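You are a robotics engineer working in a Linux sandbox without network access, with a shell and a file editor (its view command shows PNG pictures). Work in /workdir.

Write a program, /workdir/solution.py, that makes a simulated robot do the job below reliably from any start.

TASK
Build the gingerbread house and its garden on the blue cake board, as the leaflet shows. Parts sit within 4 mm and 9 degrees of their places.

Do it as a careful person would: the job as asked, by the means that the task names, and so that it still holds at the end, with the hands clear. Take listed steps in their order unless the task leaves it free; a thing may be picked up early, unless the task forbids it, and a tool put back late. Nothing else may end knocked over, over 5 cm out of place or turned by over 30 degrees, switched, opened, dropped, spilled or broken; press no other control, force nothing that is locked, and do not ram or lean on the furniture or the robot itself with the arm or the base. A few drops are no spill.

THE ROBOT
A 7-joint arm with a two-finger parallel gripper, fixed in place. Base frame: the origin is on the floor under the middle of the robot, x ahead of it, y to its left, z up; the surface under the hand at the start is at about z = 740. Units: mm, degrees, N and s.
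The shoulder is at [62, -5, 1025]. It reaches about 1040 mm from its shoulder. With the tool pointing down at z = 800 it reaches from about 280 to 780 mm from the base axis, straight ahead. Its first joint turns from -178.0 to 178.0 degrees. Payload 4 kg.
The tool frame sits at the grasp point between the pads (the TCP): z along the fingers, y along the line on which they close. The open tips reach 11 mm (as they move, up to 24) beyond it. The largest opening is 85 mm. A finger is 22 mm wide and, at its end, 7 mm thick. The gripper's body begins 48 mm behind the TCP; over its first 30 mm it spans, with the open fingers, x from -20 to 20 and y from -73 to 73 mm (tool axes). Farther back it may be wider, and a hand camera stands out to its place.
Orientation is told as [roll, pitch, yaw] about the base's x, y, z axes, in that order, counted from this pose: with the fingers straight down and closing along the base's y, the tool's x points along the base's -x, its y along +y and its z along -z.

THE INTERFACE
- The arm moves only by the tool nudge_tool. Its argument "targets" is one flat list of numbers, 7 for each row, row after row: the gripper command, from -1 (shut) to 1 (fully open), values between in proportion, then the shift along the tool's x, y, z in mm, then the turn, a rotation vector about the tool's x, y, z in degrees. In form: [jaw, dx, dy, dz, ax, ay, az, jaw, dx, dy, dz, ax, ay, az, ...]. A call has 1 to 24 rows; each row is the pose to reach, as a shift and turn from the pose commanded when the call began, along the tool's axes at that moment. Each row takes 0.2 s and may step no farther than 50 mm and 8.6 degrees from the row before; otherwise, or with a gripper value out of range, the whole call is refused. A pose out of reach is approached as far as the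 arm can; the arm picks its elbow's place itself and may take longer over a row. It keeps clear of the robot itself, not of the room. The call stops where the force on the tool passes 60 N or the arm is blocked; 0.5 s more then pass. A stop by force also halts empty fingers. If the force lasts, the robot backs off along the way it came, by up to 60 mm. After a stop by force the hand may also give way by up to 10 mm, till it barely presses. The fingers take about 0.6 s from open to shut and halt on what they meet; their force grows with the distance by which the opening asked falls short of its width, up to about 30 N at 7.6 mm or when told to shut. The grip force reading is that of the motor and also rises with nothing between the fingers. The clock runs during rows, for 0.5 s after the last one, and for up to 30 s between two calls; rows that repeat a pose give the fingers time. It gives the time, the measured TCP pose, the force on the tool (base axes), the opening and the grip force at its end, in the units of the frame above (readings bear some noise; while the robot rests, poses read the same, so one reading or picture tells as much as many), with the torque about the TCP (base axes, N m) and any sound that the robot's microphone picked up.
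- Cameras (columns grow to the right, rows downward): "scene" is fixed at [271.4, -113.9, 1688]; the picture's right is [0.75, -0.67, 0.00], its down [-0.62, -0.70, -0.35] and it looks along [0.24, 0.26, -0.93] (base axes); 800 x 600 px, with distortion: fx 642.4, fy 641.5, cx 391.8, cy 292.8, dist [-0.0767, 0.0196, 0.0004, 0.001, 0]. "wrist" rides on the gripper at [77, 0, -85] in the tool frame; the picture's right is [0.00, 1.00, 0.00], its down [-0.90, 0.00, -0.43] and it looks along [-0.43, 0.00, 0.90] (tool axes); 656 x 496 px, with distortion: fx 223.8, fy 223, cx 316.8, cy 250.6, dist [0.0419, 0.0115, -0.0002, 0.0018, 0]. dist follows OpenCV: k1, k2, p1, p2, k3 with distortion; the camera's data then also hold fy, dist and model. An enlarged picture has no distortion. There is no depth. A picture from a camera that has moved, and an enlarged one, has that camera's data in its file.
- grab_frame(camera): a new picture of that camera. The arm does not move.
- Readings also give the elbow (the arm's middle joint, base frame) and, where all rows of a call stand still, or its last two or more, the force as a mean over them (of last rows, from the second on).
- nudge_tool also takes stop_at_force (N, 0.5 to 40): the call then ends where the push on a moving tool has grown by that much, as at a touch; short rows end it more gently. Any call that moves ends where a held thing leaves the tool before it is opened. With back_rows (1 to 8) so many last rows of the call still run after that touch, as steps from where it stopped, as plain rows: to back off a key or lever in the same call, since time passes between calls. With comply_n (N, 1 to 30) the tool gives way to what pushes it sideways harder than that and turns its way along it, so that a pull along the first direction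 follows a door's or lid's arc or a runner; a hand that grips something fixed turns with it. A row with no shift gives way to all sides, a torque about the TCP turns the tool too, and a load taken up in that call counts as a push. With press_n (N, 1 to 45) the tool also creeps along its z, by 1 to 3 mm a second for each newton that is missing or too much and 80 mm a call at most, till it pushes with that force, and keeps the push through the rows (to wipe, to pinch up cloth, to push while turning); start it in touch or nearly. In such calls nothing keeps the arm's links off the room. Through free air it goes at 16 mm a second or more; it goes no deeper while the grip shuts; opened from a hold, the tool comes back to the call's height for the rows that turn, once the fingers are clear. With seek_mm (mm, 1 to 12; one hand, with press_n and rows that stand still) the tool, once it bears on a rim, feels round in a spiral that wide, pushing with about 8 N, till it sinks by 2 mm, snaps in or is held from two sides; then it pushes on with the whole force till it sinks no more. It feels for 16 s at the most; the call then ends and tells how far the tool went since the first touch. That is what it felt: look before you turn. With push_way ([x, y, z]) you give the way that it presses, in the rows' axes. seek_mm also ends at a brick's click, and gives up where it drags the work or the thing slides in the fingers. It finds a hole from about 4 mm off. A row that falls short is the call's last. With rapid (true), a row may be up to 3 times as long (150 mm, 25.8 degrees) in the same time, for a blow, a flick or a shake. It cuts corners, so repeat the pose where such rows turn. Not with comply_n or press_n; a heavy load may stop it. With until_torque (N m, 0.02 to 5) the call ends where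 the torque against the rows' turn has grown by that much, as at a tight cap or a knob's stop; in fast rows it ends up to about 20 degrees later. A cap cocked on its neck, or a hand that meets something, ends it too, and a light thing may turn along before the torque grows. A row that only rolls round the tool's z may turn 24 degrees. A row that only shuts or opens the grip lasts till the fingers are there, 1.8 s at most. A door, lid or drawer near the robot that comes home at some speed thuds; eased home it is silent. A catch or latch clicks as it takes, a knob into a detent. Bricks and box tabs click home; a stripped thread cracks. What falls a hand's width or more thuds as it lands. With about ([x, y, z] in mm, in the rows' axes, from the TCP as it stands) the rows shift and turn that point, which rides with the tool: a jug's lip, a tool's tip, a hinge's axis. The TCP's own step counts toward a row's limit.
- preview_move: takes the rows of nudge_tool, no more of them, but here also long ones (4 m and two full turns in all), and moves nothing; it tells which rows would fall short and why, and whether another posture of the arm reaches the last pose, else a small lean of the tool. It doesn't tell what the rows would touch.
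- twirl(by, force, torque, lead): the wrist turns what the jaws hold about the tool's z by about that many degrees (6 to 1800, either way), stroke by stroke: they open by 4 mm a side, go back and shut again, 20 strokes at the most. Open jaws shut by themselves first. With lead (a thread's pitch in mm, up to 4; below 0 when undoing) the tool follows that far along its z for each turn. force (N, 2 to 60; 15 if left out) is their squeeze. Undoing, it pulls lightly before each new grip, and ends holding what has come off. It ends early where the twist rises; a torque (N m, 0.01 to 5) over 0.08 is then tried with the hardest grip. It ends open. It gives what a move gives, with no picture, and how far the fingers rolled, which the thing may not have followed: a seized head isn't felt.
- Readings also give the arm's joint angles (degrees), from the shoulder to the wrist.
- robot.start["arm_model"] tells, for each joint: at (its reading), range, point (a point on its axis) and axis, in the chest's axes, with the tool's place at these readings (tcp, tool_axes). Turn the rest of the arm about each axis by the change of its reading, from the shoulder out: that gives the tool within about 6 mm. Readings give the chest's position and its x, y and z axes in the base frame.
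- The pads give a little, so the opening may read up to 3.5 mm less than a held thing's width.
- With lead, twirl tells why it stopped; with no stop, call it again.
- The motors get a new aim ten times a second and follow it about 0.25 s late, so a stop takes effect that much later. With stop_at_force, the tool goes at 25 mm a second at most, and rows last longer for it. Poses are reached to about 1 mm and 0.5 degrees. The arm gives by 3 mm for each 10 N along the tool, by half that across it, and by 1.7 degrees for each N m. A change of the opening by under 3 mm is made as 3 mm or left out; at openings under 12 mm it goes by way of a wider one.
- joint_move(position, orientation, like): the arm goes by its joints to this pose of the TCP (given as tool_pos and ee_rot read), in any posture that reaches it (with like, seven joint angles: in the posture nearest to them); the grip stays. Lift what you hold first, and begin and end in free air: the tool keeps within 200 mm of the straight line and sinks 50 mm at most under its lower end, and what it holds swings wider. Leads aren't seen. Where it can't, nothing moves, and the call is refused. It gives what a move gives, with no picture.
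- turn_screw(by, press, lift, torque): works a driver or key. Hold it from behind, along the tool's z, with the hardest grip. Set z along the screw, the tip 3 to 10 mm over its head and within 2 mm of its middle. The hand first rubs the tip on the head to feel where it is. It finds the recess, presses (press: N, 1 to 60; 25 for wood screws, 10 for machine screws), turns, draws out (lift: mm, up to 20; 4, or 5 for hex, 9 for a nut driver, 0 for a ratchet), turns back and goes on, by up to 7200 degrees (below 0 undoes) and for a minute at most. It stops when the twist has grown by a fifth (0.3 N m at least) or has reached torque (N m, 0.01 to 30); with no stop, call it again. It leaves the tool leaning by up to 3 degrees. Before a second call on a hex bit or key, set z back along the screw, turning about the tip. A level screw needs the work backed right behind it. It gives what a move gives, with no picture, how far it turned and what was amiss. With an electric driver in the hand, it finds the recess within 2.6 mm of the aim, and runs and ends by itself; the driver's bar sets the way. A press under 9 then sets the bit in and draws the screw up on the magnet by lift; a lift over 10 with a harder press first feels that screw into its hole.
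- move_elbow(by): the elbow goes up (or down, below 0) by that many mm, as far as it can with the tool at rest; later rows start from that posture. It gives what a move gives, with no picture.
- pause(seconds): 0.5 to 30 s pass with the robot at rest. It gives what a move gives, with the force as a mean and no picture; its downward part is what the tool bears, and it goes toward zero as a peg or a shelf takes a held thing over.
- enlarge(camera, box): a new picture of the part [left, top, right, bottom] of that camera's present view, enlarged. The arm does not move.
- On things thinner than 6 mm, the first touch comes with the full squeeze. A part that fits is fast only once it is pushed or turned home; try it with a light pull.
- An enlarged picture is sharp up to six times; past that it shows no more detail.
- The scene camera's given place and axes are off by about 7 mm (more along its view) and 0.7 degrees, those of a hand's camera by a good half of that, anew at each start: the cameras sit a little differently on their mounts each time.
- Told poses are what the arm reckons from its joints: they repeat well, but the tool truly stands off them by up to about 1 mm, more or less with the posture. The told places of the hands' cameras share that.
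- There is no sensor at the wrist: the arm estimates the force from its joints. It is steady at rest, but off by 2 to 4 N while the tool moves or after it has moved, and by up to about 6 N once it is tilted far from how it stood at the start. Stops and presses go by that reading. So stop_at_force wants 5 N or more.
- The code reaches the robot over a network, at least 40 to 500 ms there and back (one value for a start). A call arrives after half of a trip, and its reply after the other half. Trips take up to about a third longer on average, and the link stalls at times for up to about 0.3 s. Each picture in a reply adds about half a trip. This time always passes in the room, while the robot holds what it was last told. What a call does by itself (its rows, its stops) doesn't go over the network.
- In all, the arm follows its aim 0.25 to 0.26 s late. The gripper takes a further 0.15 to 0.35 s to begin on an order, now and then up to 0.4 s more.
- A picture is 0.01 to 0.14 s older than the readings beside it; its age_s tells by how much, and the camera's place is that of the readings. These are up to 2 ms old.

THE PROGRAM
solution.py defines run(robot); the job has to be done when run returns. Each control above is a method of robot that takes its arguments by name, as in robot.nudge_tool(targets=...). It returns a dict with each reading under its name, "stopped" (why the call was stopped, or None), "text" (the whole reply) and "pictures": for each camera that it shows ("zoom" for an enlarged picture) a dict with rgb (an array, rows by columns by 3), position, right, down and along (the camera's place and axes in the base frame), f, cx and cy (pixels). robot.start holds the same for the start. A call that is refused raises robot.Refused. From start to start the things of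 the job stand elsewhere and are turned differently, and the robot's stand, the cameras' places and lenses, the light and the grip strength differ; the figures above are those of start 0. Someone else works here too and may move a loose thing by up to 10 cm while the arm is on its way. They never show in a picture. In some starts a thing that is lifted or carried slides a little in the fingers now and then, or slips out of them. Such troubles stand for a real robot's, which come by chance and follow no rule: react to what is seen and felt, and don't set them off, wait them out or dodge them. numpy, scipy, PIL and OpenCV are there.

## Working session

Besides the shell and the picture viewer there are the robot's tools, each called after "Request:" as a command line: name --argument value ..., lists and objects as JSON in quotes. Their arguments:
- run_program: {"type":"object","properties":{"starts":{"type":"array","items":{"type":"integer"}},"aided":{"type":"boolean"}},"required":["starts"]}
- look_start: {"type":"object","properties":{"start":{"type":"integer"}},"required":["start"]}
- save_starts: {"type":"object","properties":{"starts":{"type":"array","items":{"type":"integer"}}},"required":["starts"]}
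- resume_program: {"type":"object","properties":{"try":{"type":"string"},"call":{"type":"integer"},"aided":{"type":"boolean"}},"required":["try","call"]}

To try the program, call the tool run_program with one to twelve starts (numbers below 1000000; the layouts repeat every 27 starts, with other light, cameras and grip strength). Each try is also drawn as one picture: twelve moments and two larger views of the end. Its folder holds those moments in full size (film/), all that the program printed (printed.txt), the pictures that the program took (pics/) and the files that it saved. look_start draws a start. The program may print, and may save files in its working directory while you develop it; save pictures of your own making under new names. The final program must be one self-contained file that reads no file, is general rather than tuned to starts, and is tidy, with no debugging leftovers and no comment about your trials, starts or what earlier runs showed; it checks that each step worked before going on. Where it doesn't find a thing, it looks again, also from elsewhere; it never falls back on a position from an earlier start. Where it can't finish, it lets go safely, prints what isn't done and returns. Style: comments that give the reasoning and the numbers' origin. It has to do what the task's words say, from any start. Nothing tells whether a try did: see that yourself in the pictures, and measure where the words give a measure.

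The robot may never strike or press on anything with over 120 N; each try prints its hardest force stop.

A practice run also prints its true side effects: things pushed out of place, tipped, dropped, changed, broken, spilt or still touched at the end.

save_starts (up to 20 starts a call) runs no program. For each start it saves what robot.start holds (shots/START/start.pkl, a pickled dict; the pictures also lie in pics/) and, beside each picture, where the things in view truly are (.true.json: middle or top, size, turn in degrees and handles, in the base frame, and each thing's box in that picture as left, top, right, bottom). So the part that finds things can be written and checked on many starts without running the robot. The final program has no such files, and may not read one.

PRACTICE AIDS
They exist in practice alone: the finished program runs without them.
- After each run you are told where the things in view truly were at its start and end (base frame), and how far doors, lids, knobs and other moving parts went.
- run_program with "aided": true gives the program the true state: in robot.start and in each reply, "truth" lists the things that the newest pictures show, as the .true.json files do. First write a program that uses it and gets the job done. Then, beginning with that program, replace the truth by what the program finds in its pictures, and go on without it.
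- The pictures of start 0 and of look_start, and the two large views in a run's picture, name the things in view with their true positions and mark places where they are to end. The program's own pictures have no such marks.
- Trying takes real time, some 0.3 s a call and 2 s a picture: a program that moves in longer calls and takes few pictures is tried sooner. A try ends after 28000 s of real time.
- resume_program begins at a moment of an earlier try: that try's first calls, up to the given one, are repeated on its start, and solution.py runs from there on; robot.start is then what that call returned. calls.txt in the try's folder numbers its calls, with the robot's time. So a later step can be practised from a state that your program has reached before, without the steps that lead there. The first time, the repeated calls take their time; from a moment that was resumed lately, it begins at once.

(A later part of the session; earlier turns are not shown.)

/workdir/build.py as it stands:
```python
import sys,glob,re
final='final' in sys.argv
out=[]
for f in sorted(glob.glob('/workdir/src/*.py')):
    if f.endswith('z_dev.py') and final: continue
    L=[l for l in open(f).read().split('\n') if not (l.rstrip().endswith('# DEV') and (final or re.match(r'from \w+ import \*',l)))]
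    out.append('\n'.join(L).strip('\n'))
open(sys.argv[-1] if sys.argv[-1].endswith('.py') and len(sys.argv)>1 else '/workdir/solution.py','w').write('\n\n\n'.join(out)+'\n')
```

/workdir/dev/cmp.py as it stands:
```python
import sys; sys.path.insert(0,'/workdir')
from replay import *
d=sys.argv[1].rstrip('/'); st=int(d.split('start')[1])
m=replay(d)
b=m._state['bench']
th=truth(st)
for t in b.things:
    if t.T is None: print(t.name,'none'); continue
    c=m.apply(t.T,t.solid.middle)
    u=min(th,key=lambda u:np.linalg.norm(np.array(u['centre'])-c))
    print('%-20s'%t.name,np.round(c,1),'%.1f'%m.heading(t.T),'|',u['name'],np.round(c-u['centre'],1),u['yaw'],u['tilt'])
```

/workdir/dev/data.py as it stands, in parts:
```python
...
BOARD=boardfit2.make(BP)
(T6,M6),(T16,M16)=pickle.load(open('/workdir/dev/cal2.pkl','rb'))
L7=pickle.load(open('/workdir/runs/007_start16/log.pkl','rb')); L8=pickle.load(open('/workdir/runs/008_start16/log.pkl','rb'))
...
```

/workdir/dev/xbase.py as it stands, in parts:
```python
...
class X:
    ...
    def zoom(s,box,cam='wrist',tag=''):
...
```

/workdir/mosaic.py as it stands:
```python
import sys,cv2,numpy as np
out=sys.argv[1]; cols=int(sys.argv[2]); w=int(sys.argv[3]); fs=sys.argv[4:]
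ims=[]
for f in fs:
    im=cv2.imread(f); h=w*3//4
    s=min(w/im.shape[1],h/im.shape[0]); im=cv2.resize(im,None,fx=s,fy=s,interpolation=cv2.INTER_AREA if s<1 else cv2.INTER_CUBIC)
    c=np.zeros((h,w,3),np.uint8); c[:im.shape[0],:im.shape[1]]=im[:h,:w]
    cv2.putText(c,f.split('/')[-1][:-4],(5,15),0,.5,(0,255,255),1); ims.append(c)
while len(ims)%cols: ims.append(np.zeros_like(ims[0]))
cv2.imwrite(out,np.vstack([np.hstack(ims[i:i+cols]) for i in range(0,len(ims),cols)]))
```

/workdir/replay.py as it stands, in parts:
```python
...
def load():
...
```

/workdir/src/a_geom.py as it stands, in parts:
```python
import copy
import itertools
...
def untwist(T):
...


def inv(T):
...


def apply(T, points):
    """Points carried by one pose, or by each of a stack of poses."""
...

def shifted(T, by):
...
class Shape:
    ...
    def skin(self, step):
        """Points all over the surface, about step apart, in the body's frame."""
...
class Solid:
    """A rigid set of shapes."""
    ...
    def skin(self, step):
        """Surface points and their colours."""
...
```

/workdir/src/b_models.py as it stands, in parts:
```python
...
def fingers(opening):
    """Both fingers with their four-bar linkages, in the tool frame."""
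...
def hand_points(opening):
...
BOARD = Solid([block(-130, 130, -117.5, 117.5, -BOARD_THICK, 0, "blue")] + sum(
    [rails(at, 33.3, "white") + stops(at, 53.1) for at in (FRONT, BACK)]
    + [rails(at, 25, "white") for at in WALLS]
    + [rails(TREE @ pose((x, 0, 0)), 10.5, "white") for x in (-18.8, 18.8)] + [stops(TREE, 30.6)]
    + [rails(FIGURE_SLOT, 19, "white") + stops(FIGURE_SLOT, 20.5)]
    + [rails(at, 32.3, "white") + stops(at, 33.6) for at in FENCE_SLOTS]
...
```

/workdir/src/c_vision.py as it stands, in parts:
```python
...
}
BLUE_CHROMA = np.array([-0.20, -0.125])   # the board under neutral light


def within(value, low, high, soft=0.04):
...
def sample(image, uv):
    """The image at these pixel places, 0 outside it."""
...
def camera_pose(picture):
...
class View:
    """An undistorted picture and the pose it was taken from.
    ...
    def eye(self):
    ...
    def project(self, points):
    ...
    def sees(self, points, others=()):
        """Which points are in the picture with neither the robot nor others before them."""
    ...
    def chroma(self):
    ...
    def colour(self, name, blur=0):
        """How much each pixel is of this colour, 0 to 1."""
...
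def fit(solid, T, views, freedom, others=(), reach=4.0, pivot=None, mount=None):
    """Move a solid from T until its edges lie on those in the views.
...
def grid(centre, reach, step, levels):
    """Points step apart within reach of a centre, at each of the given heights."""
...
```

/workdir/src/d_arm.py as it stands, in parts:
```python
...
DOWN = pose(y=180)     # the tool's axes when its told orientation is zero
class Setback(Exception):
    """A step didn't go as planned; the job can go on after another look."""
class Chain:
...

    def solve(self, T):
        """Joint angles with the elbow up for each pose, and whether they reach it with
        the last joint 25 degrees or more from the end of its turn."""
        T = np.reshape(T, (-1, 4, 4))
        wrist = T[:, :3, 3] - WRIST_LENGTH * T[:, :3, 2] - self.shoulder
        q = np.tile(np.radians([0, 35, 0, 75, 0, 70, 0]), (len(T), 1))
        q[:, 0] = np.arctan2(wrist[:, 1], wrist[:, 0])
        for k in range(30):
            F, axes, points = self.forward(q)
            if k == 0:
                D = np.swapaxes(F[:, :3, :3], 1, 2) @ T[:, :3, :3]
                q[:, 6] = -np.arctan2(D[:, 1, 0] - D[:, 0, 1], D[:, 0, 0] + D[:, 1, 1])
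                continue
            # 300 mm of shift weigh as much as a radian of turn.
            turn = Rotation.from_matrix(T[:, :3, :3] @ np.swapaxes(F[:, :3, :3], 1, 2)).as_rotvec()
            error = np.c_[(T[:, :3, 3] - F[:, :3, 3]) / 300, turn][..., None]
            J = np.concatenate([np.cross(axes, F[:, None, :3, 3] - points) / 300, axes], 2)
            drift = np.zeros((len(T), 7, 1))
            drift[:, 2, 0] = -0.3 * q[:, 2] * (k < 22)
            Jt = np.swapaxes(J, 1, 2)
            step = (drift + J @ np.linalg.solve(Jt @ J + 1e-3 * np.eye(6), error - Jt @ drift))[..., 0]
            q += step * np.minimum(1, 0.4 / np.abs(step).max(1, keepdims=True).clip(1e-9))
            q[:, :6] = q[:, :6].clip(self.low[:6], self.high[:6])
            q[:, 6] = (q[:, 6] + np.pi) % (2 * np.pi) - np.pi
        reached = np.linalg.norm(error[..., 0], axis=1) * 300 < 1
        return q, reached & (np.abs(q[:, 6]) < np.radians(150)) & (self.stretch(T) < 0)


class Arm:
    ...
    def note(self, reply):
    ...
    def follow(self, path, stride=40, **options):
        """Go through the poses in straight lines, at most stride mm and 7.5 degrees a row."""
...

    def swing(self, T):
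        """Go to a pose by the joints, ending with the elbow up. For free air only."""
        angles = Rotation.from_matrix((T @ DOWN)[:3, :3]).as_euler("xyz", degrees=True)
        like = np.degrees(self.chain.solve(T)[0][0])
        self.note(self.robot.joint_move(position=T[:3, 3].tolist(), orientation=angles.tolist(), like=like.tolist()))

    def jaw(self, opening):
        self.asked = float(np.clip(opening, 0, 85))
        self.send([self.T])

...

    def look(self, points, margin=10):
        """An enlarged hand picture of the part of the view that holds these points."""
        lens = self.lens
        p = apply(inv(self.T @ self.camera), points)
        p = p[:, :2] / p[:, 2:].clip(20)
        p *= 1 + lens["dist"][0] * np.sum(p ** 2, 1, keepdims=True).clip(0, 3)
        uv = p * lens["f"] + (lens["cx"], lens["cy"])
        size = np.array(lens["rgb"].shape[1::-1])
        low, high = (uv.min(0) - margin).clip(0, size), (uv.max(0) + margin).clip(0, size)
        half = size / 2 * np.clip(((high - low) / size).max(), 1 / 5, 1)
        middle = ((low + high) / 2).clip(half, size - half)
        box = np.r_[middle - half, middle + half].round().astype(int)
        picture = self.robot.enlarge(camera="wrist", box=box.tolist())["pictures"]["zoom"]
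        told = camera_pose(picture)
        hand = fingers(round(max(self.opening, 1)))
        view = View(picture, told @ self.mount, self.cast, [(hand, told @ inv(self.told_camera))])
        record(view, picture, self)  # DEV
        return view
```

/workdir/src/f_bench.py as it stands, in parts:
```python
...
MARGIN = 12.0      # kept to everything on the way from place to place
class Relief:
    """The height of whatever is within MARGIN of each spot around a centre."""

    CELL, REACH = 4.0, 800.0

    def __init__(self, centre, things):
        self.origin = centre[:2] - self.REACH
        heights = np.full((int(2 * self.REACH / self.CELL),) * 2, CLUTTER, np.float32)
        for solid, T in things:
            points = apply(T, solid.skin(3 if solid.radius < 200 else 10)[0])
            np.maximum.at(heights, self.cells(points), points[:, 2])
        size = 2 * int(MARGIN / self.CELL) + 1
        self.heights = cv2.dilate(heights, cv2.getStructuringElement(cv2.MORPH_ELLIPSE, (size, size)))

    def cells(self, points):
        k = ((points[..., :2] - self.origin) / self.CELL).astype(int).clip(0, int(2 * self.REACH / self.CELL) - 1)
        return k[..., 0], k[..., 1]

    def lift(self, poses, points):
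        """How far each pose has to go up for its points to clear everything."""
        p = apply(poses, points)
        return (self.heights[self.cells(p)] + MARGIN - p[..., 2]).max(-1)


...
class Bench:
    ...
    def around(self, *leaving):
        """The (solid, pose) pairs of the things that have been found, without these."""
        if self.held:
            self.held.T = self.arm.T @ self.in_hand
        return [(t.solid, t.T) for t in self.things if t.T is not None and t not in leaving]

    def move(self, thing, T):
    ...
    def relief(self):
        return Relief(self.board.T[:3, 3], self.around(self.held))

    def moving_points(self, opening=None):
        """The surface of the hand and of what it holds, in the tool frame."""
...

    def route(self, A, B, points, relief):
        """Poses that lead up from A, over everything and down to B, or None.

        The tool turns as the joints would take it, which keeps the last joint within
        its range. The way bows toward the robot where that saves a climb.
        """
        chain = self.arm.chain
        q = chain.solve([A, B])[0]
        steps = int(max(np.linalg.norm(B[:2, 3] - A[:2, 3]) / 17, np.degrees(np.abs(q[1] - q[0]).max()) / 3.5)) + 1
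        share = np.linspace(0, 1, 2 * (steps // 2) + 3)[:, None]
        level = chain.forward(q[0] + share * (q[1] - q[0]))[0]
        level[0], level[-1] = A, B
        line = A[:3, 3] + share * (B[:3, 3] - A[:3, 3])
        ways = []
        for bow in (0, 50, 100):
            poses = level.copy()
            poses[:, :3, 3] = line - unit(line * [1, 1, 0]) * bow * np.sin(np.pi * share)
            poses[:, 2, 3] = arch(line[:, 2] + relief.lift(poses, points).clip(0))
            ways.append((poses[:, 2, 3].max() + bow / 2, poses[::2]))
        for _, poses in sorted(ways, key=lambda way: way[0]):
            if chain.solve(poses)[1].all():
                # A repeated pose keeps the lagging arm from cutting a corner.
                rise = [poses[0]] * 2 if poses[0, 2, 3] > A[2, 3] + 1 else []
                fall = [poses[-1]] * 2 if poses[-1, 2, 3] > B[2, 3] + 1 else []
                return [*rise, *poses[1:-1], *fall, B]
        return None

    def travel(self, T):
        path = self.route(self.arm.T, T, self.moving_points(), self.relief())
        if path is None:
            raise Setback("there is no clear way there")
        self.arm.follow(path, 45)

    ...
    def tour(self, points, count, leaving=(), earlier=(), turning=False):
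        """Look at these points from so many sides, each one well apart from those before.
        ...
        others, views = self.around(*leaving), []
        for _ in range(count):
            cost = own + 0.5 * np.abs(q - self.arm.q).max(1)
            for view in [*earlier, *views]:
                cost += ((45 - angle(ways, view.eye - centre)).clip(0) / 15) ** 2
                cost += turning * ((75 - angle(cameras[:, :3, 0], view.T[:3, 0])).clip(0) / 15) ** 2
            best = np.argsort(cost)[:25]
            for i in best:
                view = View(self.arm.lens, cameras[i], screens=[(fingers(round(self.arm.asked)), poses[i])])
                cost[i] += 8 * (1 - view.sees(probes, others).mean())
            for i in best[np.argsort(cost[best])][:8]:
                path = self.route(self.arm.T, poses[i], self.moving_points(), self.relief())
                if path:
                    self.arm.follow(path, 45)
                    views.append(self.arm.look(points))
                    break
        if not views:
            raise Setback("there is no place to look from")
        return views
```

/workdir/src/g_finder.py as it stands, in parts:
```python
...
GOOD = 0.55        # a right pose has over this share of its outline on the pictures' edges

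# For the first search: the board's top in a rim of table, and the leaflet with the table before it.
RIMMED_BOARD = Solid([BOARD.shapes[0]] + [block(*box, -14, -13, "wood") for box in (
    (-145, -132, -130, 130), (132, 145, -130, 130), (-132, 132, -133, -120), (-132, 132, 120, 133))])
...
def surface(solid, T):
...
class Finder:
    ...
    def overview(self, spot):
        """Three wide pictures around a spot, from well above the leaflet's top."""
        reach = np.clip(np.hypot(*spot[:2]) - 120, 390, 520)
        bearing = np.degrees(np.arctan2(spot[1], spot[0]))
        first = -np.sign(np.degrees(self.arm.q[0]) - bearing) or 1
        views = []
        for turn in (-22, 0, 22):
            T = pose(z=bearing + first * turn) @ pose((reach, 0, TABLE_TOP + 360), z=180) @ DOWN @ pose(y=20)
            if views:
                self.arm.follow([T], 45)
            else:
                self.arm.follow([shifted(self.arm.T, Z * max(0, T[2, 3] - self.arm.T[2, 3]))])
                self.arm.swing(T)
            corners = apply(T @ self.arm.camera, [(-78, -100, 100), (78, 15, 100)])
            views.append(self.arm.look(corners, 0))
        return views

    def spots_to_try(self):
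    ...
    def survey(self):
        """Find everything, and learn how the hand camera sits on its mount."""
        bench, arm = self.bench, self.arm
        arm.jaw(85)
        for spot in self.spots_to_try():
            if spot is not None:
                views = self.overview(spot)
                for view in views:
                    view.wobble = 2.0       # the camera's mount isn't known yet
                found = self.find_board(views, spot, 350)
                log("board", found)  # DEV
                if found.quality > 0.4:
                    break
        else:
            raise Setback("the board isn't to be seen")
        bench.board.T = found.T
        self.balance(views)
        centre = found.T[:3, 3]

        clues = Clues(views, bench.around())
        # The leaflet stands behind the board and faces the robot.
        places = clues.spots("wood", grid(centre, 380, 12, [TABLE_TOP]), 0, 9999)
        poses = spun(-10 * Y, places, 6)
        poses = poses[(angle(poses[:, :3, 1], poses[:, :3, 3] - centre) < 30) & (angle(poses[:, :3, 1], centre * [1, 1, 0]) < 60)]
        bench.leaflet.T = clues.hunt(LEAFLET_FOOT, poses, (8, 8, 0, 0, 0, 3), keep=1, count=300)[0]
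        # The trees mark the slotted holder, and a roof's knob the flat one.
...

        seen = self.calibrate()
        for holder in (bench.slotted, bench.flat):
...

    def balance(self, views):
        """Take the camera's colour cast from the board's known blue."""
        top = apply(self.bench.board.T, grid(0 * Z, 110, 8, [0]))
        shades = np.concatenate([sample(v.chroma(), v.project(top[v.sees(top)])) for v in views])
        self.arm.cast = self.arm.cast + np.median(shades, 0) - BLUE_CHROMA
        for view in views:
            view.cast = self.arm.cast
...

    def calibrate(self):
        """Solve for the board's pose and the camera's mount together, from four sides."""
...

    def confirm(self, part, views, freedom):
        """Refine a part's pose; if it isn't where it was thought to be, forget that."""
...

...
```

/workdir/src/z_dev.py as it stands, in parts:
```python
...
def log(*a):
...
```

View /tmp/m.png

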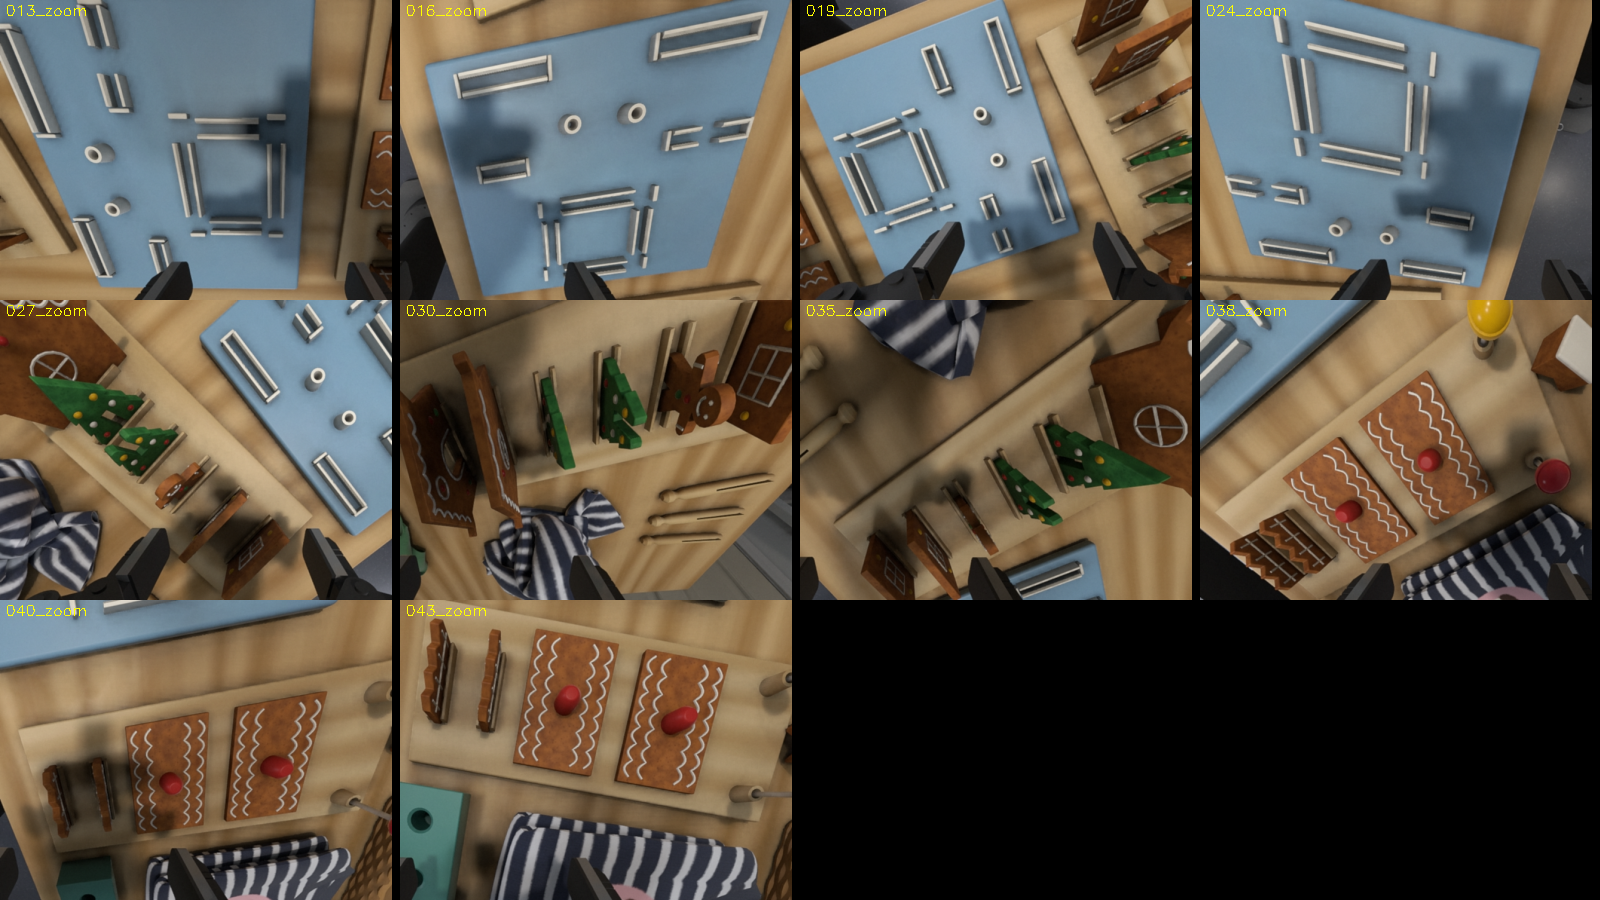

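```bash
cd /workdir; python - <<'EOF'
import pickle,numpy as np
for k in range(27):
    s=pickle.load(open(f'shots/{k}/start.pkl','rb'))
    if k==0: print(s['arm_model']['range'])
    print(k,np.round(s['tool_pos']),np.round(s['joint angles']),end=' | ' if k%2==0 else '\n')
EOF
python - <<'EOF'
import re
def sub(f,a,b,n=1):
    s=open(f).read(); assert s.count(a)>=1,(f,a); open(f,'w').write(s.replace(a,b) if n==0 else s.replace(a,b,n))
f='/workdir/src/d_arm.py'
sub(f,'''    def solve(self, T):
        """Joint angles with the elbow up for each pose, and whether they reach it with
        the last joint 25 degrees or more from the end of its turn."""''','''    def solve(self, T, roll=150):
        """Joint angles with the elbow up for each pose, and whether they reach it with
        the last joint within roll degrees of its middle."""''')
sub(f,'np.radians(150)) &','np.radians(roll)) &')
s=open(f).read(); i=s.index('    def swing('); j=s.index('    def jaw('); open(f,'w').write(s[:i]+s[j:])
f='/workdir/src/f_bench.py'
sub(f,'if chain.solve(poses)[1].all():','if chain.solve(poses, roll=172)[1].all():')
sub(f,'''        if self.held:
            self.held.T = self.arm.T @ self.in_hand
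        return [(t.solid, t.T) for t in self.things if t.T is not None and t not in leaving]
''','''        return [(t.solid, t.T) for t in self.things if t.T is not None and t not in (self.held, *leaving)]

    def screens(self, T):
        """What of the hand and its load would stand before the camera with the tool at T."""
        hand = [(fingers(round(max(self.arm.opening, 1))), T)]
        return hand + [(self.held.solid, T @ self.in_hand)] if self.held else hand

    def look(self, points, margin=10):
        view = self.arm.look(points, margin)
        view.screens = self.screens(view.T @ inv(self.arm.camera))
        return view
''')
sub(f,'Relief(self.board.T[:3, 3], self.around(self.held))','Relief(self.around())')
sub(f,'''    """The height of whatever is within MARGIN of each spot around a centre."""

    CELL, REACH = 4.0, 800.0

    def __init__(self, centre, things):
        self.origin = centre[:2] - self.REACH
''','''    """The height of whatever is within MARGIN of each spot around the robot."""

    CELL, REACH = 4.0, 1200.0

    def __init__(self, things):
''')
sub(f,'(points[..., :2] - self.origin)','(points[..., :2] + self.REACH)')
sub(f,'screens=[(fingers(round(self.arm.asked)), poses[i])])','screens=self.screens(poses[i]))')
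sub(f,'views.append(self.arm.look(points))','views.append(self.look(points))')
f='/workdir/src/d_arm.py'
sub(f,'''        told = camera_pose(picture)
        hand = fingers(round(max(self.opening, 1)))
        view = View(picture, told @ self.mount, self.cast, [(hand, told @ inv(self.told_camera))])
''','''        view = View(picture, camera_pose(picture) @ self.mount, self.cast)
''')
sub(f,'def look(self, points, margin=10):','def look(self, points, margin):')
f='/workdir/src/c_vision.py'
sub(f,'''BLUE_CHROMA = np.array([-0.20, -0.125])   # the board under neutral light
''','''BLUE_CHROMA = np.array([-0.20, -0.125])   # the board under neutral light
WOOD_CHROMA = np.array([0.12, 0.24])      # and the table
''')
f='/workdir/src/g_finder.py'
sub(f,'''            if views:
                self.arm.follow([T], 45)
            else:
                self.arm.follow([shifted(self.arm.T, Z * max(0, T[2, 3] - self.arm.T[2, 3]))])
                self.arm.swing(T)
            corners = apply(T @ self.arm.camera, [(-78, -100, 100), (78, 15, 100)])
            views.append(self.arm.look(corners, 0))
        return views
''','''            if self.arm.T[2, 3] < T[2, 3] - 10:
                self.arm.follow([shifted(self.arm.T, Z * (T[2, 3] - self.arm.T[2, 3]))])
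            self.bench.travel(T)
            views.append(self.bench.look(apply(T @ self.arm.camera, [(-78, -100, 100), (78, 15, 100)]), 0))
        return views
''')
sub(f,'''                for view in views:
                    view.wobble = 2.0       # the camera's mount isn't known yet
''','''                for view in views:
                    view.wobble = 2.0       # the camera's mount isn't known yet
                # The table fills most of these pictures.
                self.balance(views, np.concatenate([v.chroma()[::8, ::8].reshape(-1, 2) for v in views]), WOOD_CHROMA)
''')
sub(f,'''        self.balance(views)
''','''        top = apply(found.T, grid(0 * Z, 110, 8, [0]))
        self.balance(views, np.concatenate([sample(v.chroma(), v.project(top[v.sees(top)])) for v in views]), BLUE_CHROMA)
''')
sub(f,'''    def balance(self, views):
        """Take the camera's colour cast from the board's known blue."""
        top = apply(self.bench.board.T, grid(0 * Z, 110, 8, [0]))
        shades = np.concatenate([sample(v.chroma(), v.project(top[v.sees(top)])) for v in views])
        self.arm.cast = self.arm.cast + np.median(shades, 0) - BLUE_CHROMA
''','''    def balance(self, views, shades, known):
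        """Take the camera's colour cast from the shades of a surface of known colour."""
        self.arm.cast = np.clip(self.arm.cast + np.median(shades, 0) - known, -0.25, 0.25)
''')
sub(f,'seen = self.calibrate()','seen = self.calibrate(views)')
s=open(f).read(); i=s.index('    def calibrate('); j=s.index('    def confirm(')
s=s[:i]+'''    def calibrate(self, distant):
        """Solve for the board's pose and the camera's mount together, from four sides and
        from afar. The told mount is off by about 4 mm and 0.4 degrees. The rails are too
        much alike to be matched from that far off, so the bare slab comes first."""
        bench, arm = self.bench, self.arm
        views = bench.tour(surface(BOARD, bench.board.T), 4, [bench.board], turning=True) + distant
        for view in distant:
            view.wobble = 0.6
        for solid, reach in ((SLAB, 20), (SLAB, 6), (BOARD, 3), (BOARD, 1.5)):
            found = fit(solid, bench.board.T, views, (6, 6, 3, 0.05, 0.05, 2), reach=reach, mount=(4, 4, 6, 0.5, 0.5, 0.5))
            log("calibrated", found, untwist(found.mount))  # DEV
            bench.board.T, arm.mount = found.T, arm.mount @ found.mount
            for view in views:
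                view.T = view.T @ found.mount
        if found.quality < GOOD:
            raise Setback("the board moved while it was being measured")
        return views

'''+s[j:]
s=s.replace('''# For the first search: the board's''','''SLAB = Solid(BOARD.shapes[:1])
# For the first search: the board's''').replace('Solid([BOARD.shapes[0]] + [block','Solid(SLAB.shapes + [block')
open(f,'w').write(s)
EOF
python build.py
```

```text
[[-175.0, 175.0], [-126.0, 126.0], [-175.0, 175.0], [2.0, 145.0], [-175.0, 175.0], [-117.0, 117.0], [-175.0, 175.0]]
0 [ 478.  258. 1023.] [ 22.  27. -16.  76.   7.  77. 142.] | 1 [ 255.  359. 1075.] [ 60.  14.  -1.  85.   0.  81. 118.]
2 [ 428.  168. 1030.] [ -3.  18. -37.  92.  11.  74. 144.] | 3 [ 513.  180. 1003.] [ -1.  31. -38.  79.  19.  76. 142.]
4 [ 304.  373. 1003.] [ 54.  21.  -4.  89.   1.  70. 122.] | 5 [-77. 460. 996.] [ 95.  27. -18.  82.   8.  72.  66.]
6 [ 450.  -93. 1041.] [  20.   16.   43.   93.  -11.   76. -154.] | 7 [ 473.  267. 1007.] [ 22.  28. -18.  78.   8.  75. 140.]
8 [ 456.  -62. 1058.] [118. -45.  80.  91.  44.  96. 143.] | 9 [308. 294. 986.] [ 44.  14.  -6. 102.   2.  64. 128.]
10 [ -39.  458. 1045.] [ 94.  23. -12.  78.   5.  79.  74.] | 11 [ 441.  277. 1059.] [ 27.  23. -14.  76.   5.  82. 140.]
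12 [ 543.  -19. 1000.] [  24.   30.   44.   83.  -20.   76. -160.] | 13 [ 452.  -80. 1042.] [  14.   14.   34.   93.   -8.   75. -160.]
14 [ 455.   65. 1068.] [-34.  24. -64.  87.  21.  83. 149.] | 15 [ 332.  318. 1075.] [ 49.  15.  -0.  84.   0.  81. 131.]
16 [ 420. -187. 1073.] [  -3.   14.   33.   87.   -8.   81. -144.] | 17 [ -95.  364. 1034.] [ 77.  19. -48.  93.  15.  75.  52.]
18 [ 292.  355. 1075.] [ 56.  16.  -1.  83.   0.  82. 123.] | 19 [ 452.  -86. 1076.] [   2.   12.   19.   87.   -4.   81. -163.]
20 [496. 141. 996.] [-14.  31. -51.  86.  25.  74. 140.] | 21 [ 161.  430. 1045.] [ 73.  19.  -5.  84.   2.  77. 102.]
22 [ 456.  -60. 1077.] [119. -44.  79.  88.  43.  99. 144.] | 23 [ 482.  252. 1041.] [ 19.  27. -20.  74.   9.  81. 142.]
24 [ 140.  438. 1008.] [ 80.  20.   0.  88.   0.  71. 100.] | 25 [ 295.  352. 1042.] [ 55.  16.  -1.  88.   0.  76. 124.]
26 [ 422.  116. 1087.] [-25.  16. -57.  87.  14.  84. 148.] | 
```

```bash
cd /workdir; cat > dev/ed.py <<'EOF'
def sub(f,a,b,n=1):
    f='/workdir/src/'+f; s=open(f).read(); assert s.count(a)>=1,(f,a); open(f,'w').write(s.replace(a,b) if n==0 else s.replace(a,b,n))
def cut(f,a,b,new):
    f='/workdir/src/'+f; s=open(f).read(); i=s.index(a); j=s.index(b,i) if b else len(s); open(f,'w').write(s[:i]+new+s[j:])
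EOF
python - <<'EOF'
import sys; sys.path.insert(0,'/workdir/dev')
from ed import *
sub('d_arm.py','    def jaw(','''    def unwind(self, T):
        """If the arm is wound far from its plain posture, go to T by the joints to end in
        that posture. For free air only. If that is refused, the arm works as it is."""
        plain = self.chain.solve([self.T, T])[0]
        if np.degrees(np.abs(self.q - plain[0])[:6].max()) > 45:
            angles = Rotation.from_matrix((T @ DOWN)[:3, :3]).as_euler("xyz", degrees=True)
            with contextlib.suppress(self.robot.Refused):
                self.note(self.robot.joint_move(position=T[:3, 3].tolist(), orientation=angles.tolist(),
                                                like=np.degrees(plain[1]).tolist()))

    def jaw(''')
sub('a_geom.py','import copy','import contextlib\nimport copy')
sub('g_finder.py','            self.bench.travel(T)\n','            self.arm.unwind(T)\n            self.bench.travel(T)\n')
sub('f_bench.py','def route(self, A, B, points, relief):','def route(self, B):')
sub('f_bench.py','Poses that lead up from A, over everything','Poses that lead up from here, over everything')
sub('f_bench.py','''        chain = self.arm.chain
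        q = chain.solve([A, B])[0]
''','''        A, chain, points, relief = self.arm.T, self.arm.chain, self.moving_points(), self.relief()
        q = np.r_[[self.arm.q], chain.solve(B)[0]]
''')
sub('f_bench.py','roll=172','roll=180')
sub('f_bench.py','self.route(self.arm.T, T, self.moving_points(), self.relief())','self.route(T)')
sub('f_bench.py','self.route(self.arm.T, poses[i], self.moving_points(), self.relief())','self.route(poses[i])')
EOF
python build.py; python - <<'EOF'
import sys; sys.path.insert(0,'/workdir')
from replay import *
import time
m=load()
print(len(m.hand_points(18)), len(m.fingers(18).skin(5)[0]))
t=time.time(); m.Relief([(m.BOARD,np.eye(4)),(m.LEAFLET_ROOM,np.eye(4))]); print(time.time()-t); t=time.time(); m.Relief([(m.BOARD,np.eye(4)),(m.LEAFLET_ROOM,np.eye(4))]); print(time.time()-t)
EOF
```

```text
2930 1954
0.05723094940185547
0.003757953643798828
```

Request:
run_program --starts '[0,5,12]'

```text
start 0: the program ran to its end; ended at 73 s after 31 calls; force stops 0; side effects: none; picture: runs/014_start0/film.png
truly, at the start (base frame, mm): blue cake board middle [528.0, 159.0, 754.0], turned -86.0 degrees; gingerbread window gable middle [572.0, 387.0, 803.0], turned -90.0 degrees; gingerbread door gable middle [617.0, 387.0, 803.0], turned -90.0 degrees; gingerbread side piece middle [347.0, 389.0, 781.0], turned -90.0 degrees; gingerbread side piece middle [392.0, 389.0, 781.0], turned -90.0 degrees; gingerbread roof piece middle [428.0, -68.0, 762.0], turned 0.0 degrees; gingerbread roof piece middle [520.0, -68.0, 762.0], turned 0.0 degrees; gingerbread chimney middle [655.0, -58.0, 751.0], turned 106.0 degrees; forked tree half middle [482.0, 388.0, 783.0], turned -90.0 degrees; pointed tree half middle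 [527.0, 388.0, 793.0], turned -90.0 degrees; gingerbread figure middle [437.0, 388.0, 783.0], turned -90.0 degrees; red lollipop middle [582.0, -94.0, 758.0], turned -14.0 degrees; yellow lollipop middle [599.0, -23.0, 784.0], turned -90.0 degrees; gingerbread fence middle [323.0, -68.0, 766.0], turned -90.0 degrees; gingerbread fence middle [365.0, -68.0, 766.0], turned -90.0 degrees; slotted holder middle [482.0, 388.0, 749.0], turned -90.0 degrees
truly, at the end (base frame, mm): blue cake board middle [528.0, 159.0, 754.0], turned -86.0 degrees; gingerbread window gable middle [572.0, 387.0, 803.0], turned -90.0 degrees; gingerbread door gable middle [617.0, 387.0, 803.0], turned -90.0 degrees; gingerbread side piece middle [347.0, 389.0, 781.0], turned -90.0 degrees; gingerbread side piece middle [392.0, 389.0, 781.0], turned -90.0 degrees; gingerbread roof piece middle [428.0, -68.0, 762.0], turned 0.0 degrees; gingerbread roof piece middle [520.0, -68.0, 762.0], turned 0.0 degrees; gingerbread chimney middle [655.0, -58.0, 751.0], turned 106.0 degrees; forked tree half middle [482.0, 388.0, 783.0], turned -90.0 degrees; pointed tree half middle [527.0, 388.0, 793.0], turned -90.0 degrees; gingerbread figure middle [437.0, 388.0, 783.0], turned -90.0 degrees; red lollipop middle [582.0, -94.0, 758.0], turned -14.0 degrees; yellow lollipop middle [599.0, -23.0, 784.0], turned -90.0 degrees; gingerbread fence middle [323.0, -68.0, 766.0], turned -90.0 degrees; gingerbread fence middle [365.0, -68.0, 766.0], turned -90.0 degrees; folded t-shirt middle [513.0, -253.0, 771.0], turned -89.0 degrees
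[]

start 5: the program ran to its end; ended at 73 s after 31 calls; force stops 0; side effects: none; picture: runs/014_start5/film.png
truly, at the start (base frame, mm): blue cake board middle [399.0, 557.0, 754.0], turned 129.0 degrees; gingerbread window gable middle [251.0, 737.0, 803.0], turned -46.0 degrees; gingerbread door gable middle [284.0, 768.0, 803.0], turned -46.0 degrees; gingerbread side piece middle [89.0, 581.0, 781.0], turned -46.0 degrees; gingerbread side piece middle [121.0, 612.0, 781.0], turned -46.0 degrees; gingerbread roof piece middle [492.0, 325.0, 762.0], turned 45.0 degrees; gingerbread roof piece middle [557.0, 390.0, 762.0], turned 45.0 degrees; gingerbread chimney middle [628.0, 489.0, 758.0], turned -51.0 degrees; forked tree half middle [186.0, 674.0, 783.0], turned -46.0 degrees; pointed tree half middle [219.0, 705.0, 793.0], turned -46.0 degrees; gingerbread figure middle [154.0, 643.0, 783.0], turned -46.0 degrees; red lollipop middle [645.0, 411.0, 784.0], turned -45.0 degrees; yellow lollipop middle [599.0, 452.0, 757.0], turned -53.0 degrees; gingerbread fence middle [418.0, 251.0, 766.0], turned -45.0 degrees; gingerbread fence middle [448.0, 281.0, 766.0], turned -45.0 degrees; dolly peg middle [35.0, 672.0, 747.0], turned -40.0 degrees
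truly, at the end (base frame, mm): blue cake board middle [399.0, 557.0, 754.0], turned 129.0 degrees; gingerbread window gable middle [251.0, 737.0, 803.0], turned -46.0 degrees; gingerbread door gable middle [284.0, 768.0, 803.0], turned -46.0 degrees; gingerbread side piece middle [89.0, 581.0, 781.0], turned -46.0 degrees; gingerbread side piece middle [121.0, 612.0, 781.0], turned -46.0 degrees; gingerbread roof piece middle [492.0, 325.0, 762.0], turned 45.0 degrees; gingerbread roof piece middle [557.0, 390.0, 762.0], turned 45.0 degrees; gingerbread chimney middle [628.0, 489.0, 758.0], turned -51.0 degrees; forked tree half middle [186.0, 674.0, 783.0], turned -46.0 degrees; pointed tree half middle [219.0, 705.0, 793.0], turned -46.0 degrees; gingerbread figure middle [154.0, 643.0, 783.0], turned -46.0 degrees; red lollipop middle [645.0, 411.0, 784.0], turned -45.0 degrees; yellow lollipop middle [599.0, 452.0, 757.0], turned -53.0 degrees; gingerbread fence middle [418.0, 251.0, 766.0], turned -45.0 degrees; gingerbread fence middle [448.0, 281.0, 766.0], turned -45.0 degrees; flat holder middle [517.0, 350.0, 752.0], turned -45.0 degrees
[]

start 12: the program ran to its end; ended at 94 s after 32 calls; force stops 0; side effects: none; picture: runs/014_start12/film.png
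truly, at the start (base frame, mm): blue cake board middle [421.0, 309.0, 754.0], turned 179.0 degrees; gingerbread window gable middle [583.0, 540.0, 803.0], turned -84.0 degrees; gingerbread door gable middle [627.0, 545.0, 803.0], turned -84.0 degrees; gingerbread side piece middle [359.0, 516.0, 781.0], turned -84.0 degrees; gingerbread side piece middle [404.0, 521.0, 781.0], turned -84.0 degrees; gingerbread roof piece middle [428.0, 82.0, 762.0], turned 0.0 degrees; gingerbread roof piece middle [520.0, 82.0, 762.0], turned 0.0 degrees; gingerbread chimney middle [644.0, 89.0, 763.0], turned -55.0 degrees; forked tree half middle [493.0, 531.0, 783.0], turned -84.0 degrees; pointed tree half middle [538.0, 535.0, 793.0], turned -84.0 degrees; gingerbread figure middle [448.0, 526.0, 783.0], turned -84.0 degrees; red lollipop middle [597.0, 34.0, 784.0], turned -90.0 degrees; yellow lollipop middle [599.0, 127.0, 784.0], turned -90.0 degrees; gingerbread fence middle [323.0, 82.0, 766.0], turned -90.0 degrees; gingerbread fence middle [365.0, 82.0, 766.0], turned -90.0 degrees; folded t-shirt middle [513.0, -103.0, 771.0], turned -89.0 degrees
truly, at the end (base frame, mm): blue cake board middle [421.0, 309.0, 754.0], turned 179.0 degrees; gingerbread window gable middle [583.0, 540.0, 803.0], turned -84.0 degrees; gingerbread door gable middle [627.0, 545.0, 803.0], turned -84.0 degrees; gingerbread side piece middle [359.0, 516.0, 781.0], turned -84.0 degrees; gingerbread side piece middle [404.0, 521.0, 781.0], turned -84.0 degrees; gingerbread roof piece middle [428.0, 82.0, 762.0], turned 0.0 degrees; gingerbread roof piece middle [520.0, 82.0, 762.0], turned 0.0 degrees; gingerbread chimney middle [644.0, 89.0, 763.0], turned -55.0 degrees; forked tree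 half middle [493.0, 531.0, 783.0], turned -84.0 degrees; pointed tree half middle [538.0, 535.0, 793.0], turned -84.0 degrees; gingerbread figure middle [448.0, 526.0, 783.0], turned -84.0 degrees; red lollipop middle [597.0, 34.0, 784.0], turned -90.0 degrees; yellow lollipop middle [599.0, 127.0, 784.0], turned -90.0 degrees; gingerbread fence middle [323.0, 82.0, 766.0], turned -90.0 degrees; gingerbread fence middle [365.0, 82.0, 766.0], turned -90.0 degrees; flat holder middle [463.0, 82.0, 752.0], turned -90.0 degrees
[]
```

```bash
cd /workdir; for s in 0 5 12; do grep -h "calibrated" runs/014_start$s/log.txt | sed 's/sd \[[^]]*\]//' ; grep -h -E "confirm|search" runs/014_start$s/log.txt | grep -o " q[0-9.]*" | tr -d '\n'; echo; done; python dev/cmp.py runs/014_start0; python dev/cmp.py runs/014_start5 | cut -c1-100;  python dev/cmp.py runs/014_start12 >/dev/null; python mosaic.py /tmp/m.png 3 530 runs/014_start0/re/002_overview.jpg runs/014_start5/re/002_overview.jpg runs/014_start12/re/002_overview.jpg runs/014_start0/re/01[123]_survey.jpg
```

```text
[44/8] calibrated q0.98 n1604 at [528.2 158.9 751.6] ypr [-85.7  -0.    0.1]  [-1.29  4.36 -7.98 -0.41 -0.    0.31]
[44/9] calibrated q0.98 n1576 at [528.3 158.8 752.9] ypr [-85.7  -0.    0.1]  [ 0.03  0.54 -1.11  0.02 -0.01  0.04]
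[44/10] calibrated q0.87 n14774 at [528.7 158.7 755.4] ypr [-85.8   0.    0. ]  [ 0.81  0.81 -2.47  0.01 -0.12  0.02]
[44/11] calibrated q0.87 n14730 at [528.7 158.7 755.7] ypr [-85.8   0.   -0. ]  [ 0.03  0.07 -0.23 -0.   -0.01  0.  ]
 q0.87 q0.84 q0.85 q0.94 q0.73 q0.81 q0.65 q0.38 q0.55 q0.00 q0.08 q0.47 q0.25 q0.28 q0.90 q0.84 q0.82 q0.62 q0.76 q0.75
[48/8] calibrated q0.93 n1593 at [400.2 557.3 752.6] ypr [129.    0.1   0. ]  [-0.67 -1.14 -4.56 -0.17  0.03  0.06]
[48/8] calibrated q0.93 n1593 at [400.1 557.2 753.1] ypr [129.    0.1   0. ]  [-0.01  0.17 -0.4  -0.   -0.01  0.02]
[48/10] calibrated q0.88 n14281 at [400.2 557.4 752.8] ypr [128.9   0.1  -0. ]  [ 0.02  0.08  0.25  0.04 -0.05  0.06]
[48/11] calibrated q0.88 n14294 at [400.2 557.4 752.7] ypr [128.9   0.1  -0. ]  [-0.01 -0.02  0.05  0.    0.   -0.  ]
 q1.00 q0.92 q0.93 q0.93 q0.76 q0.76 q0.70 q0.92 q0.90 q0.04 q0.80 q0.04 q0.91 q0.92 q0.84 q0.76
[58/9] calibrated q0.90 n1591 at [421.3 309.4 751.5] ypr [179.3   0.    0. ]  [ 5.66  1.11  1.04 -0.15 -0.02 -0.07]
[58/9] calibrated q0.91 n1586 at [421.3 309.3 751.6] ypr [179.3   0.    0. ]  [ 0.03  0.08 -0.08  0.01 -0.    0.  ]
[58/10] calibrated q0.87 n14892 at [421.7 309.2 753.5] ypr [179.2  -0.1  -0. ]  [ 0.83  0.51 -1.89  0.01 -0.09  0.03]
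[58/11] calibrated q0.87 n14893 at [421.7 309.2 753.7] ypr [179.2  -0.1  -0. ]  [ 0.02  0.06 -0.18 -0.   -0.    0.  ]
 q0.88 q0.80 q0.74 q0.85 q0.67 q0.84 q0.65 q0.90 q0.97 q0.00 q0.72 q0.71 q0.90 q0.85 q0.90
[]
board                [528.7 158.7 756.6] -85.8 | blue cake board [ 0.7 -0.3  2.6] -86.0 0
slotted holder       [483.3 387.6 752.4] -0.5 | slotted holder [ 1.3 -0.4  3.4] -90.0 0
flat holder          [468.6 -69.  745.8] 0.3 | gingerbread roof piece [ 40.6  -1.  -16.2] 0.0 0
leaflet              [866.4 245.1 876. ] -80.9 | gingerbread door gable [ 249.4 -141.9   73. ] -90.0 0
window gable         [573.1 386.6 805. ] 89.5 | gingerbread window gable [ 1.1 -0.4  2. ] -90.0 0
door gable           [618.8 386.4 805. ] 89.5 | gingerbread door gable [ 1.8 -0.6  2. ] -90.0 0
left side piece      [345.9 387.1 783.1] 89.8 | gingerbread side piece [-1.1 -1.9  2.1] -90.0 0
right side piece     [391.9 387.8 783.6] 89.1 | gingerbread side piece [-0.1 -1.2  2.6] -90.0 0
left roof            [428.  -68.2 765.4] -0.1 | gingerbread roof piece [ 0.  -0.2  3.4] 0.0 0
right roof           [523.8 -68.6 759.7] -0.1 | gingerbread roof piece [ 3.8 -0.6 -2.3] 0.0 0
chimney              [655.5 -57.8 754.4] 105.5 | gingerbread chimney [0.5 0.2 3.4] 106.0 90
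forked tree half     [482.3 388.3 786. ] 89.3 | forked tree half [0.3 0.3 3. ] -90.0 0
pointed tree half    [527.9 387.8 796.2] 89.7 | pointed tree half [ 0.9 -0.2  3.2] -90.0 0
red lollipop         [583.3 -93.5 761.5] -147.5 | red lollipop [1.3 0.5 3.5] -14.0 80
yellow lollipop      [600.1 -23.5 788. ] -161.2 | yellow lollipop [ 1.1 -0.5  4. ] -90.0 3
figure               [437.8 388.4 786. ] 88.9 | gingerbread figure [0.8 0.4 3. ] -90.0 0
left fence           [321.8 -67.6 770.8] -90.7 | gingerbread fence [-1.2  0.4  4.8] -90.0 0
right fence          [363.2 -67.7 770.2] 90.2 | gingerbread fence [-1.8  0.3  4.2] -90.0 0
[]
board                [400.2 557.4 753.6] 128.9 | blue cake board [ 1.2  0.4 -0.4] 129.0 0
slotted holder       [188.2 673.8 750.6] 43.6 | forked tree half [  2.2  -0.2 -32.4] -46.0 0
flat holder          [518.4 348.9 752.7] 44.9 | gingerbread roof piece [26.4 23.9 -9.3] 45.0 0
leaflet              [672.2 775.3 876. ] -41.9 | gingerbread chimney [ 44.2 286.3 118. ] -51.0 0
window gable         [254.1 736.4 802.7] 133.7 | gingerbread window gable [ 3.1 -0.6 -0.3] -46.0 0
door gable           [287.2 766.9 803.3] 133.8 | gingerbread door gable [ 3.2 -1.1  0.3] -46.0 0
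left side piece      [ 90.  579.6 780.5] 133.8 | gingerbread side piece [ 1.  -1.4 -0.5] -46.0 0
right side piece     [123.  611.2 780.9] 134.1 | gingerbread side piece [ 2.  -0.8 -0.1] -46.0 0
left roof            [493.7 324.2 762.1] 44.9 | gingerbread roof piece [ 1.7 -0.8  0.1] 45.0 0
right roof           [559.1 389.3 762. ] 44.8 | gingerbread roof piece [ 2.1 -0.7 -0. ] 45.0 0
chimney              [630.2 488.6 758.2] -50.4 | gingerbread chimney [ 2.2 -0.4  0.2] -51.0 0
forked tree half     [187.9 674.2 783.8] 133.5 | forked tree half [1.9 0.2 0.8] -46.0 0
pointed tree half    [220.8 705.4 793.2] 134.0 | pointed tree half [1.8 0.4 0.2] -46.0 0
red lollipop         [647.7 410.2 784.8] 44.8 | red lollipop [ 2.7 -0.8  0.8] -45.0 3
yellow lollipop      [602.1 452.1 757.8] -140.9 | yellow lollipop [3.1 0.1 0.8] -53.0 80
figure               [155.1 643.  783.1] 133.4 | gingerbread figure [1.1 0.  0.1] -46.0 0
left fence           [418.9 250.  767.3] 135.0 | gingerbread fence [ 0.9 -1.   1.3] -45.0 0
right fence          [448.6 279.7 767.3] 134.9 | gingerbread fence [ 0.6 -1.3  1.3] -45.0 0
```

View /tmp/m.png

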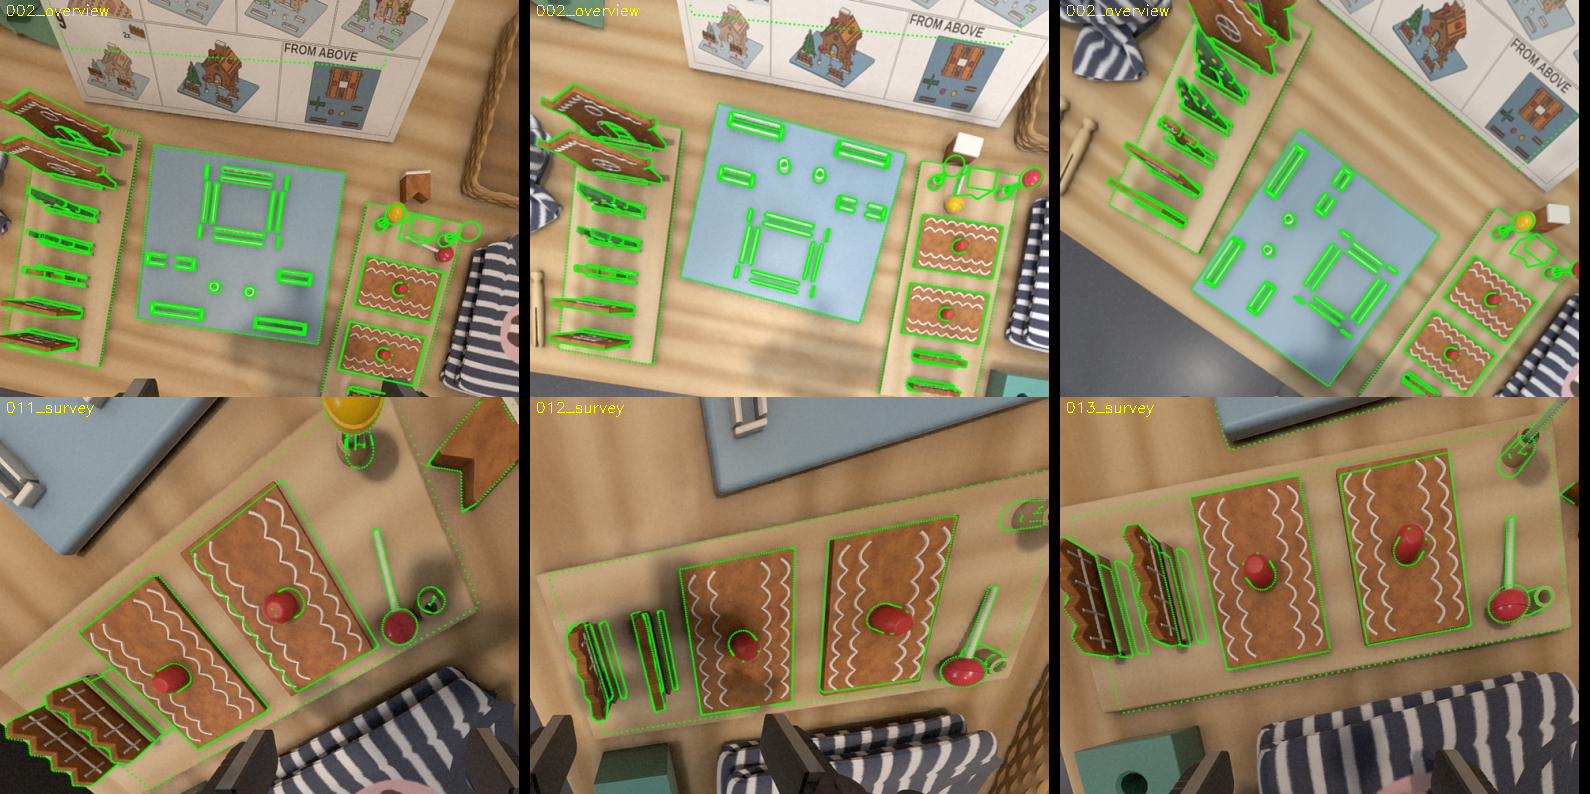

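```bash
cd /workdir; python - <<'EOF'
from replay import *
import cv2
m=load()
def pic(f):
    p=json.load(open(f[:-3]+'json')); p={k:np.array(v) if isinstance(v,list) else v for k,v in p.items()}; p['rgb']=cv2.imread(f)[...,::-1].copy(); return p
rows=[]
for d in ('014_start0','014_start5','014_start12','013_start22'):
    fs=sorted(glob.glob('runs/%s/pics/*zoom.png'%d))[:3]
    vs=[m.View(pic(f),m.camera_pose(pic(f))) for f in fs]
    cast=np.median(np.concatenate([v.chroma()[::8,::8].reshape(-1,2) for v in vs]),0)-m.WOOD_CHROMA
    v=m.View(pic(fs[1]),m.camera_pose(pic(fs[1])),cast)
    ch=v.chroma(); 
    im=np.dstack([v.colour('white'),v.colour('wood'),v.colour('blue')])*255
    g=np.clip((ch[...,1]+.1)*500,0,255)
    rows.append(np.vstack([im,np.dstack([g]*3)]).astype(np.uint8)[::2,::2]); print(d,cast)
cv2.imwrite('/tmp/m.png',np.hstack(rows))
EOF
```

```text
014_start0 [0.13796819 0.12112666]
014_start5 [0.06066096 0.0303557 ]
014_start12 [0.02525676 0.00992871]
013_start22 [0.02921117 0.02203442]
```

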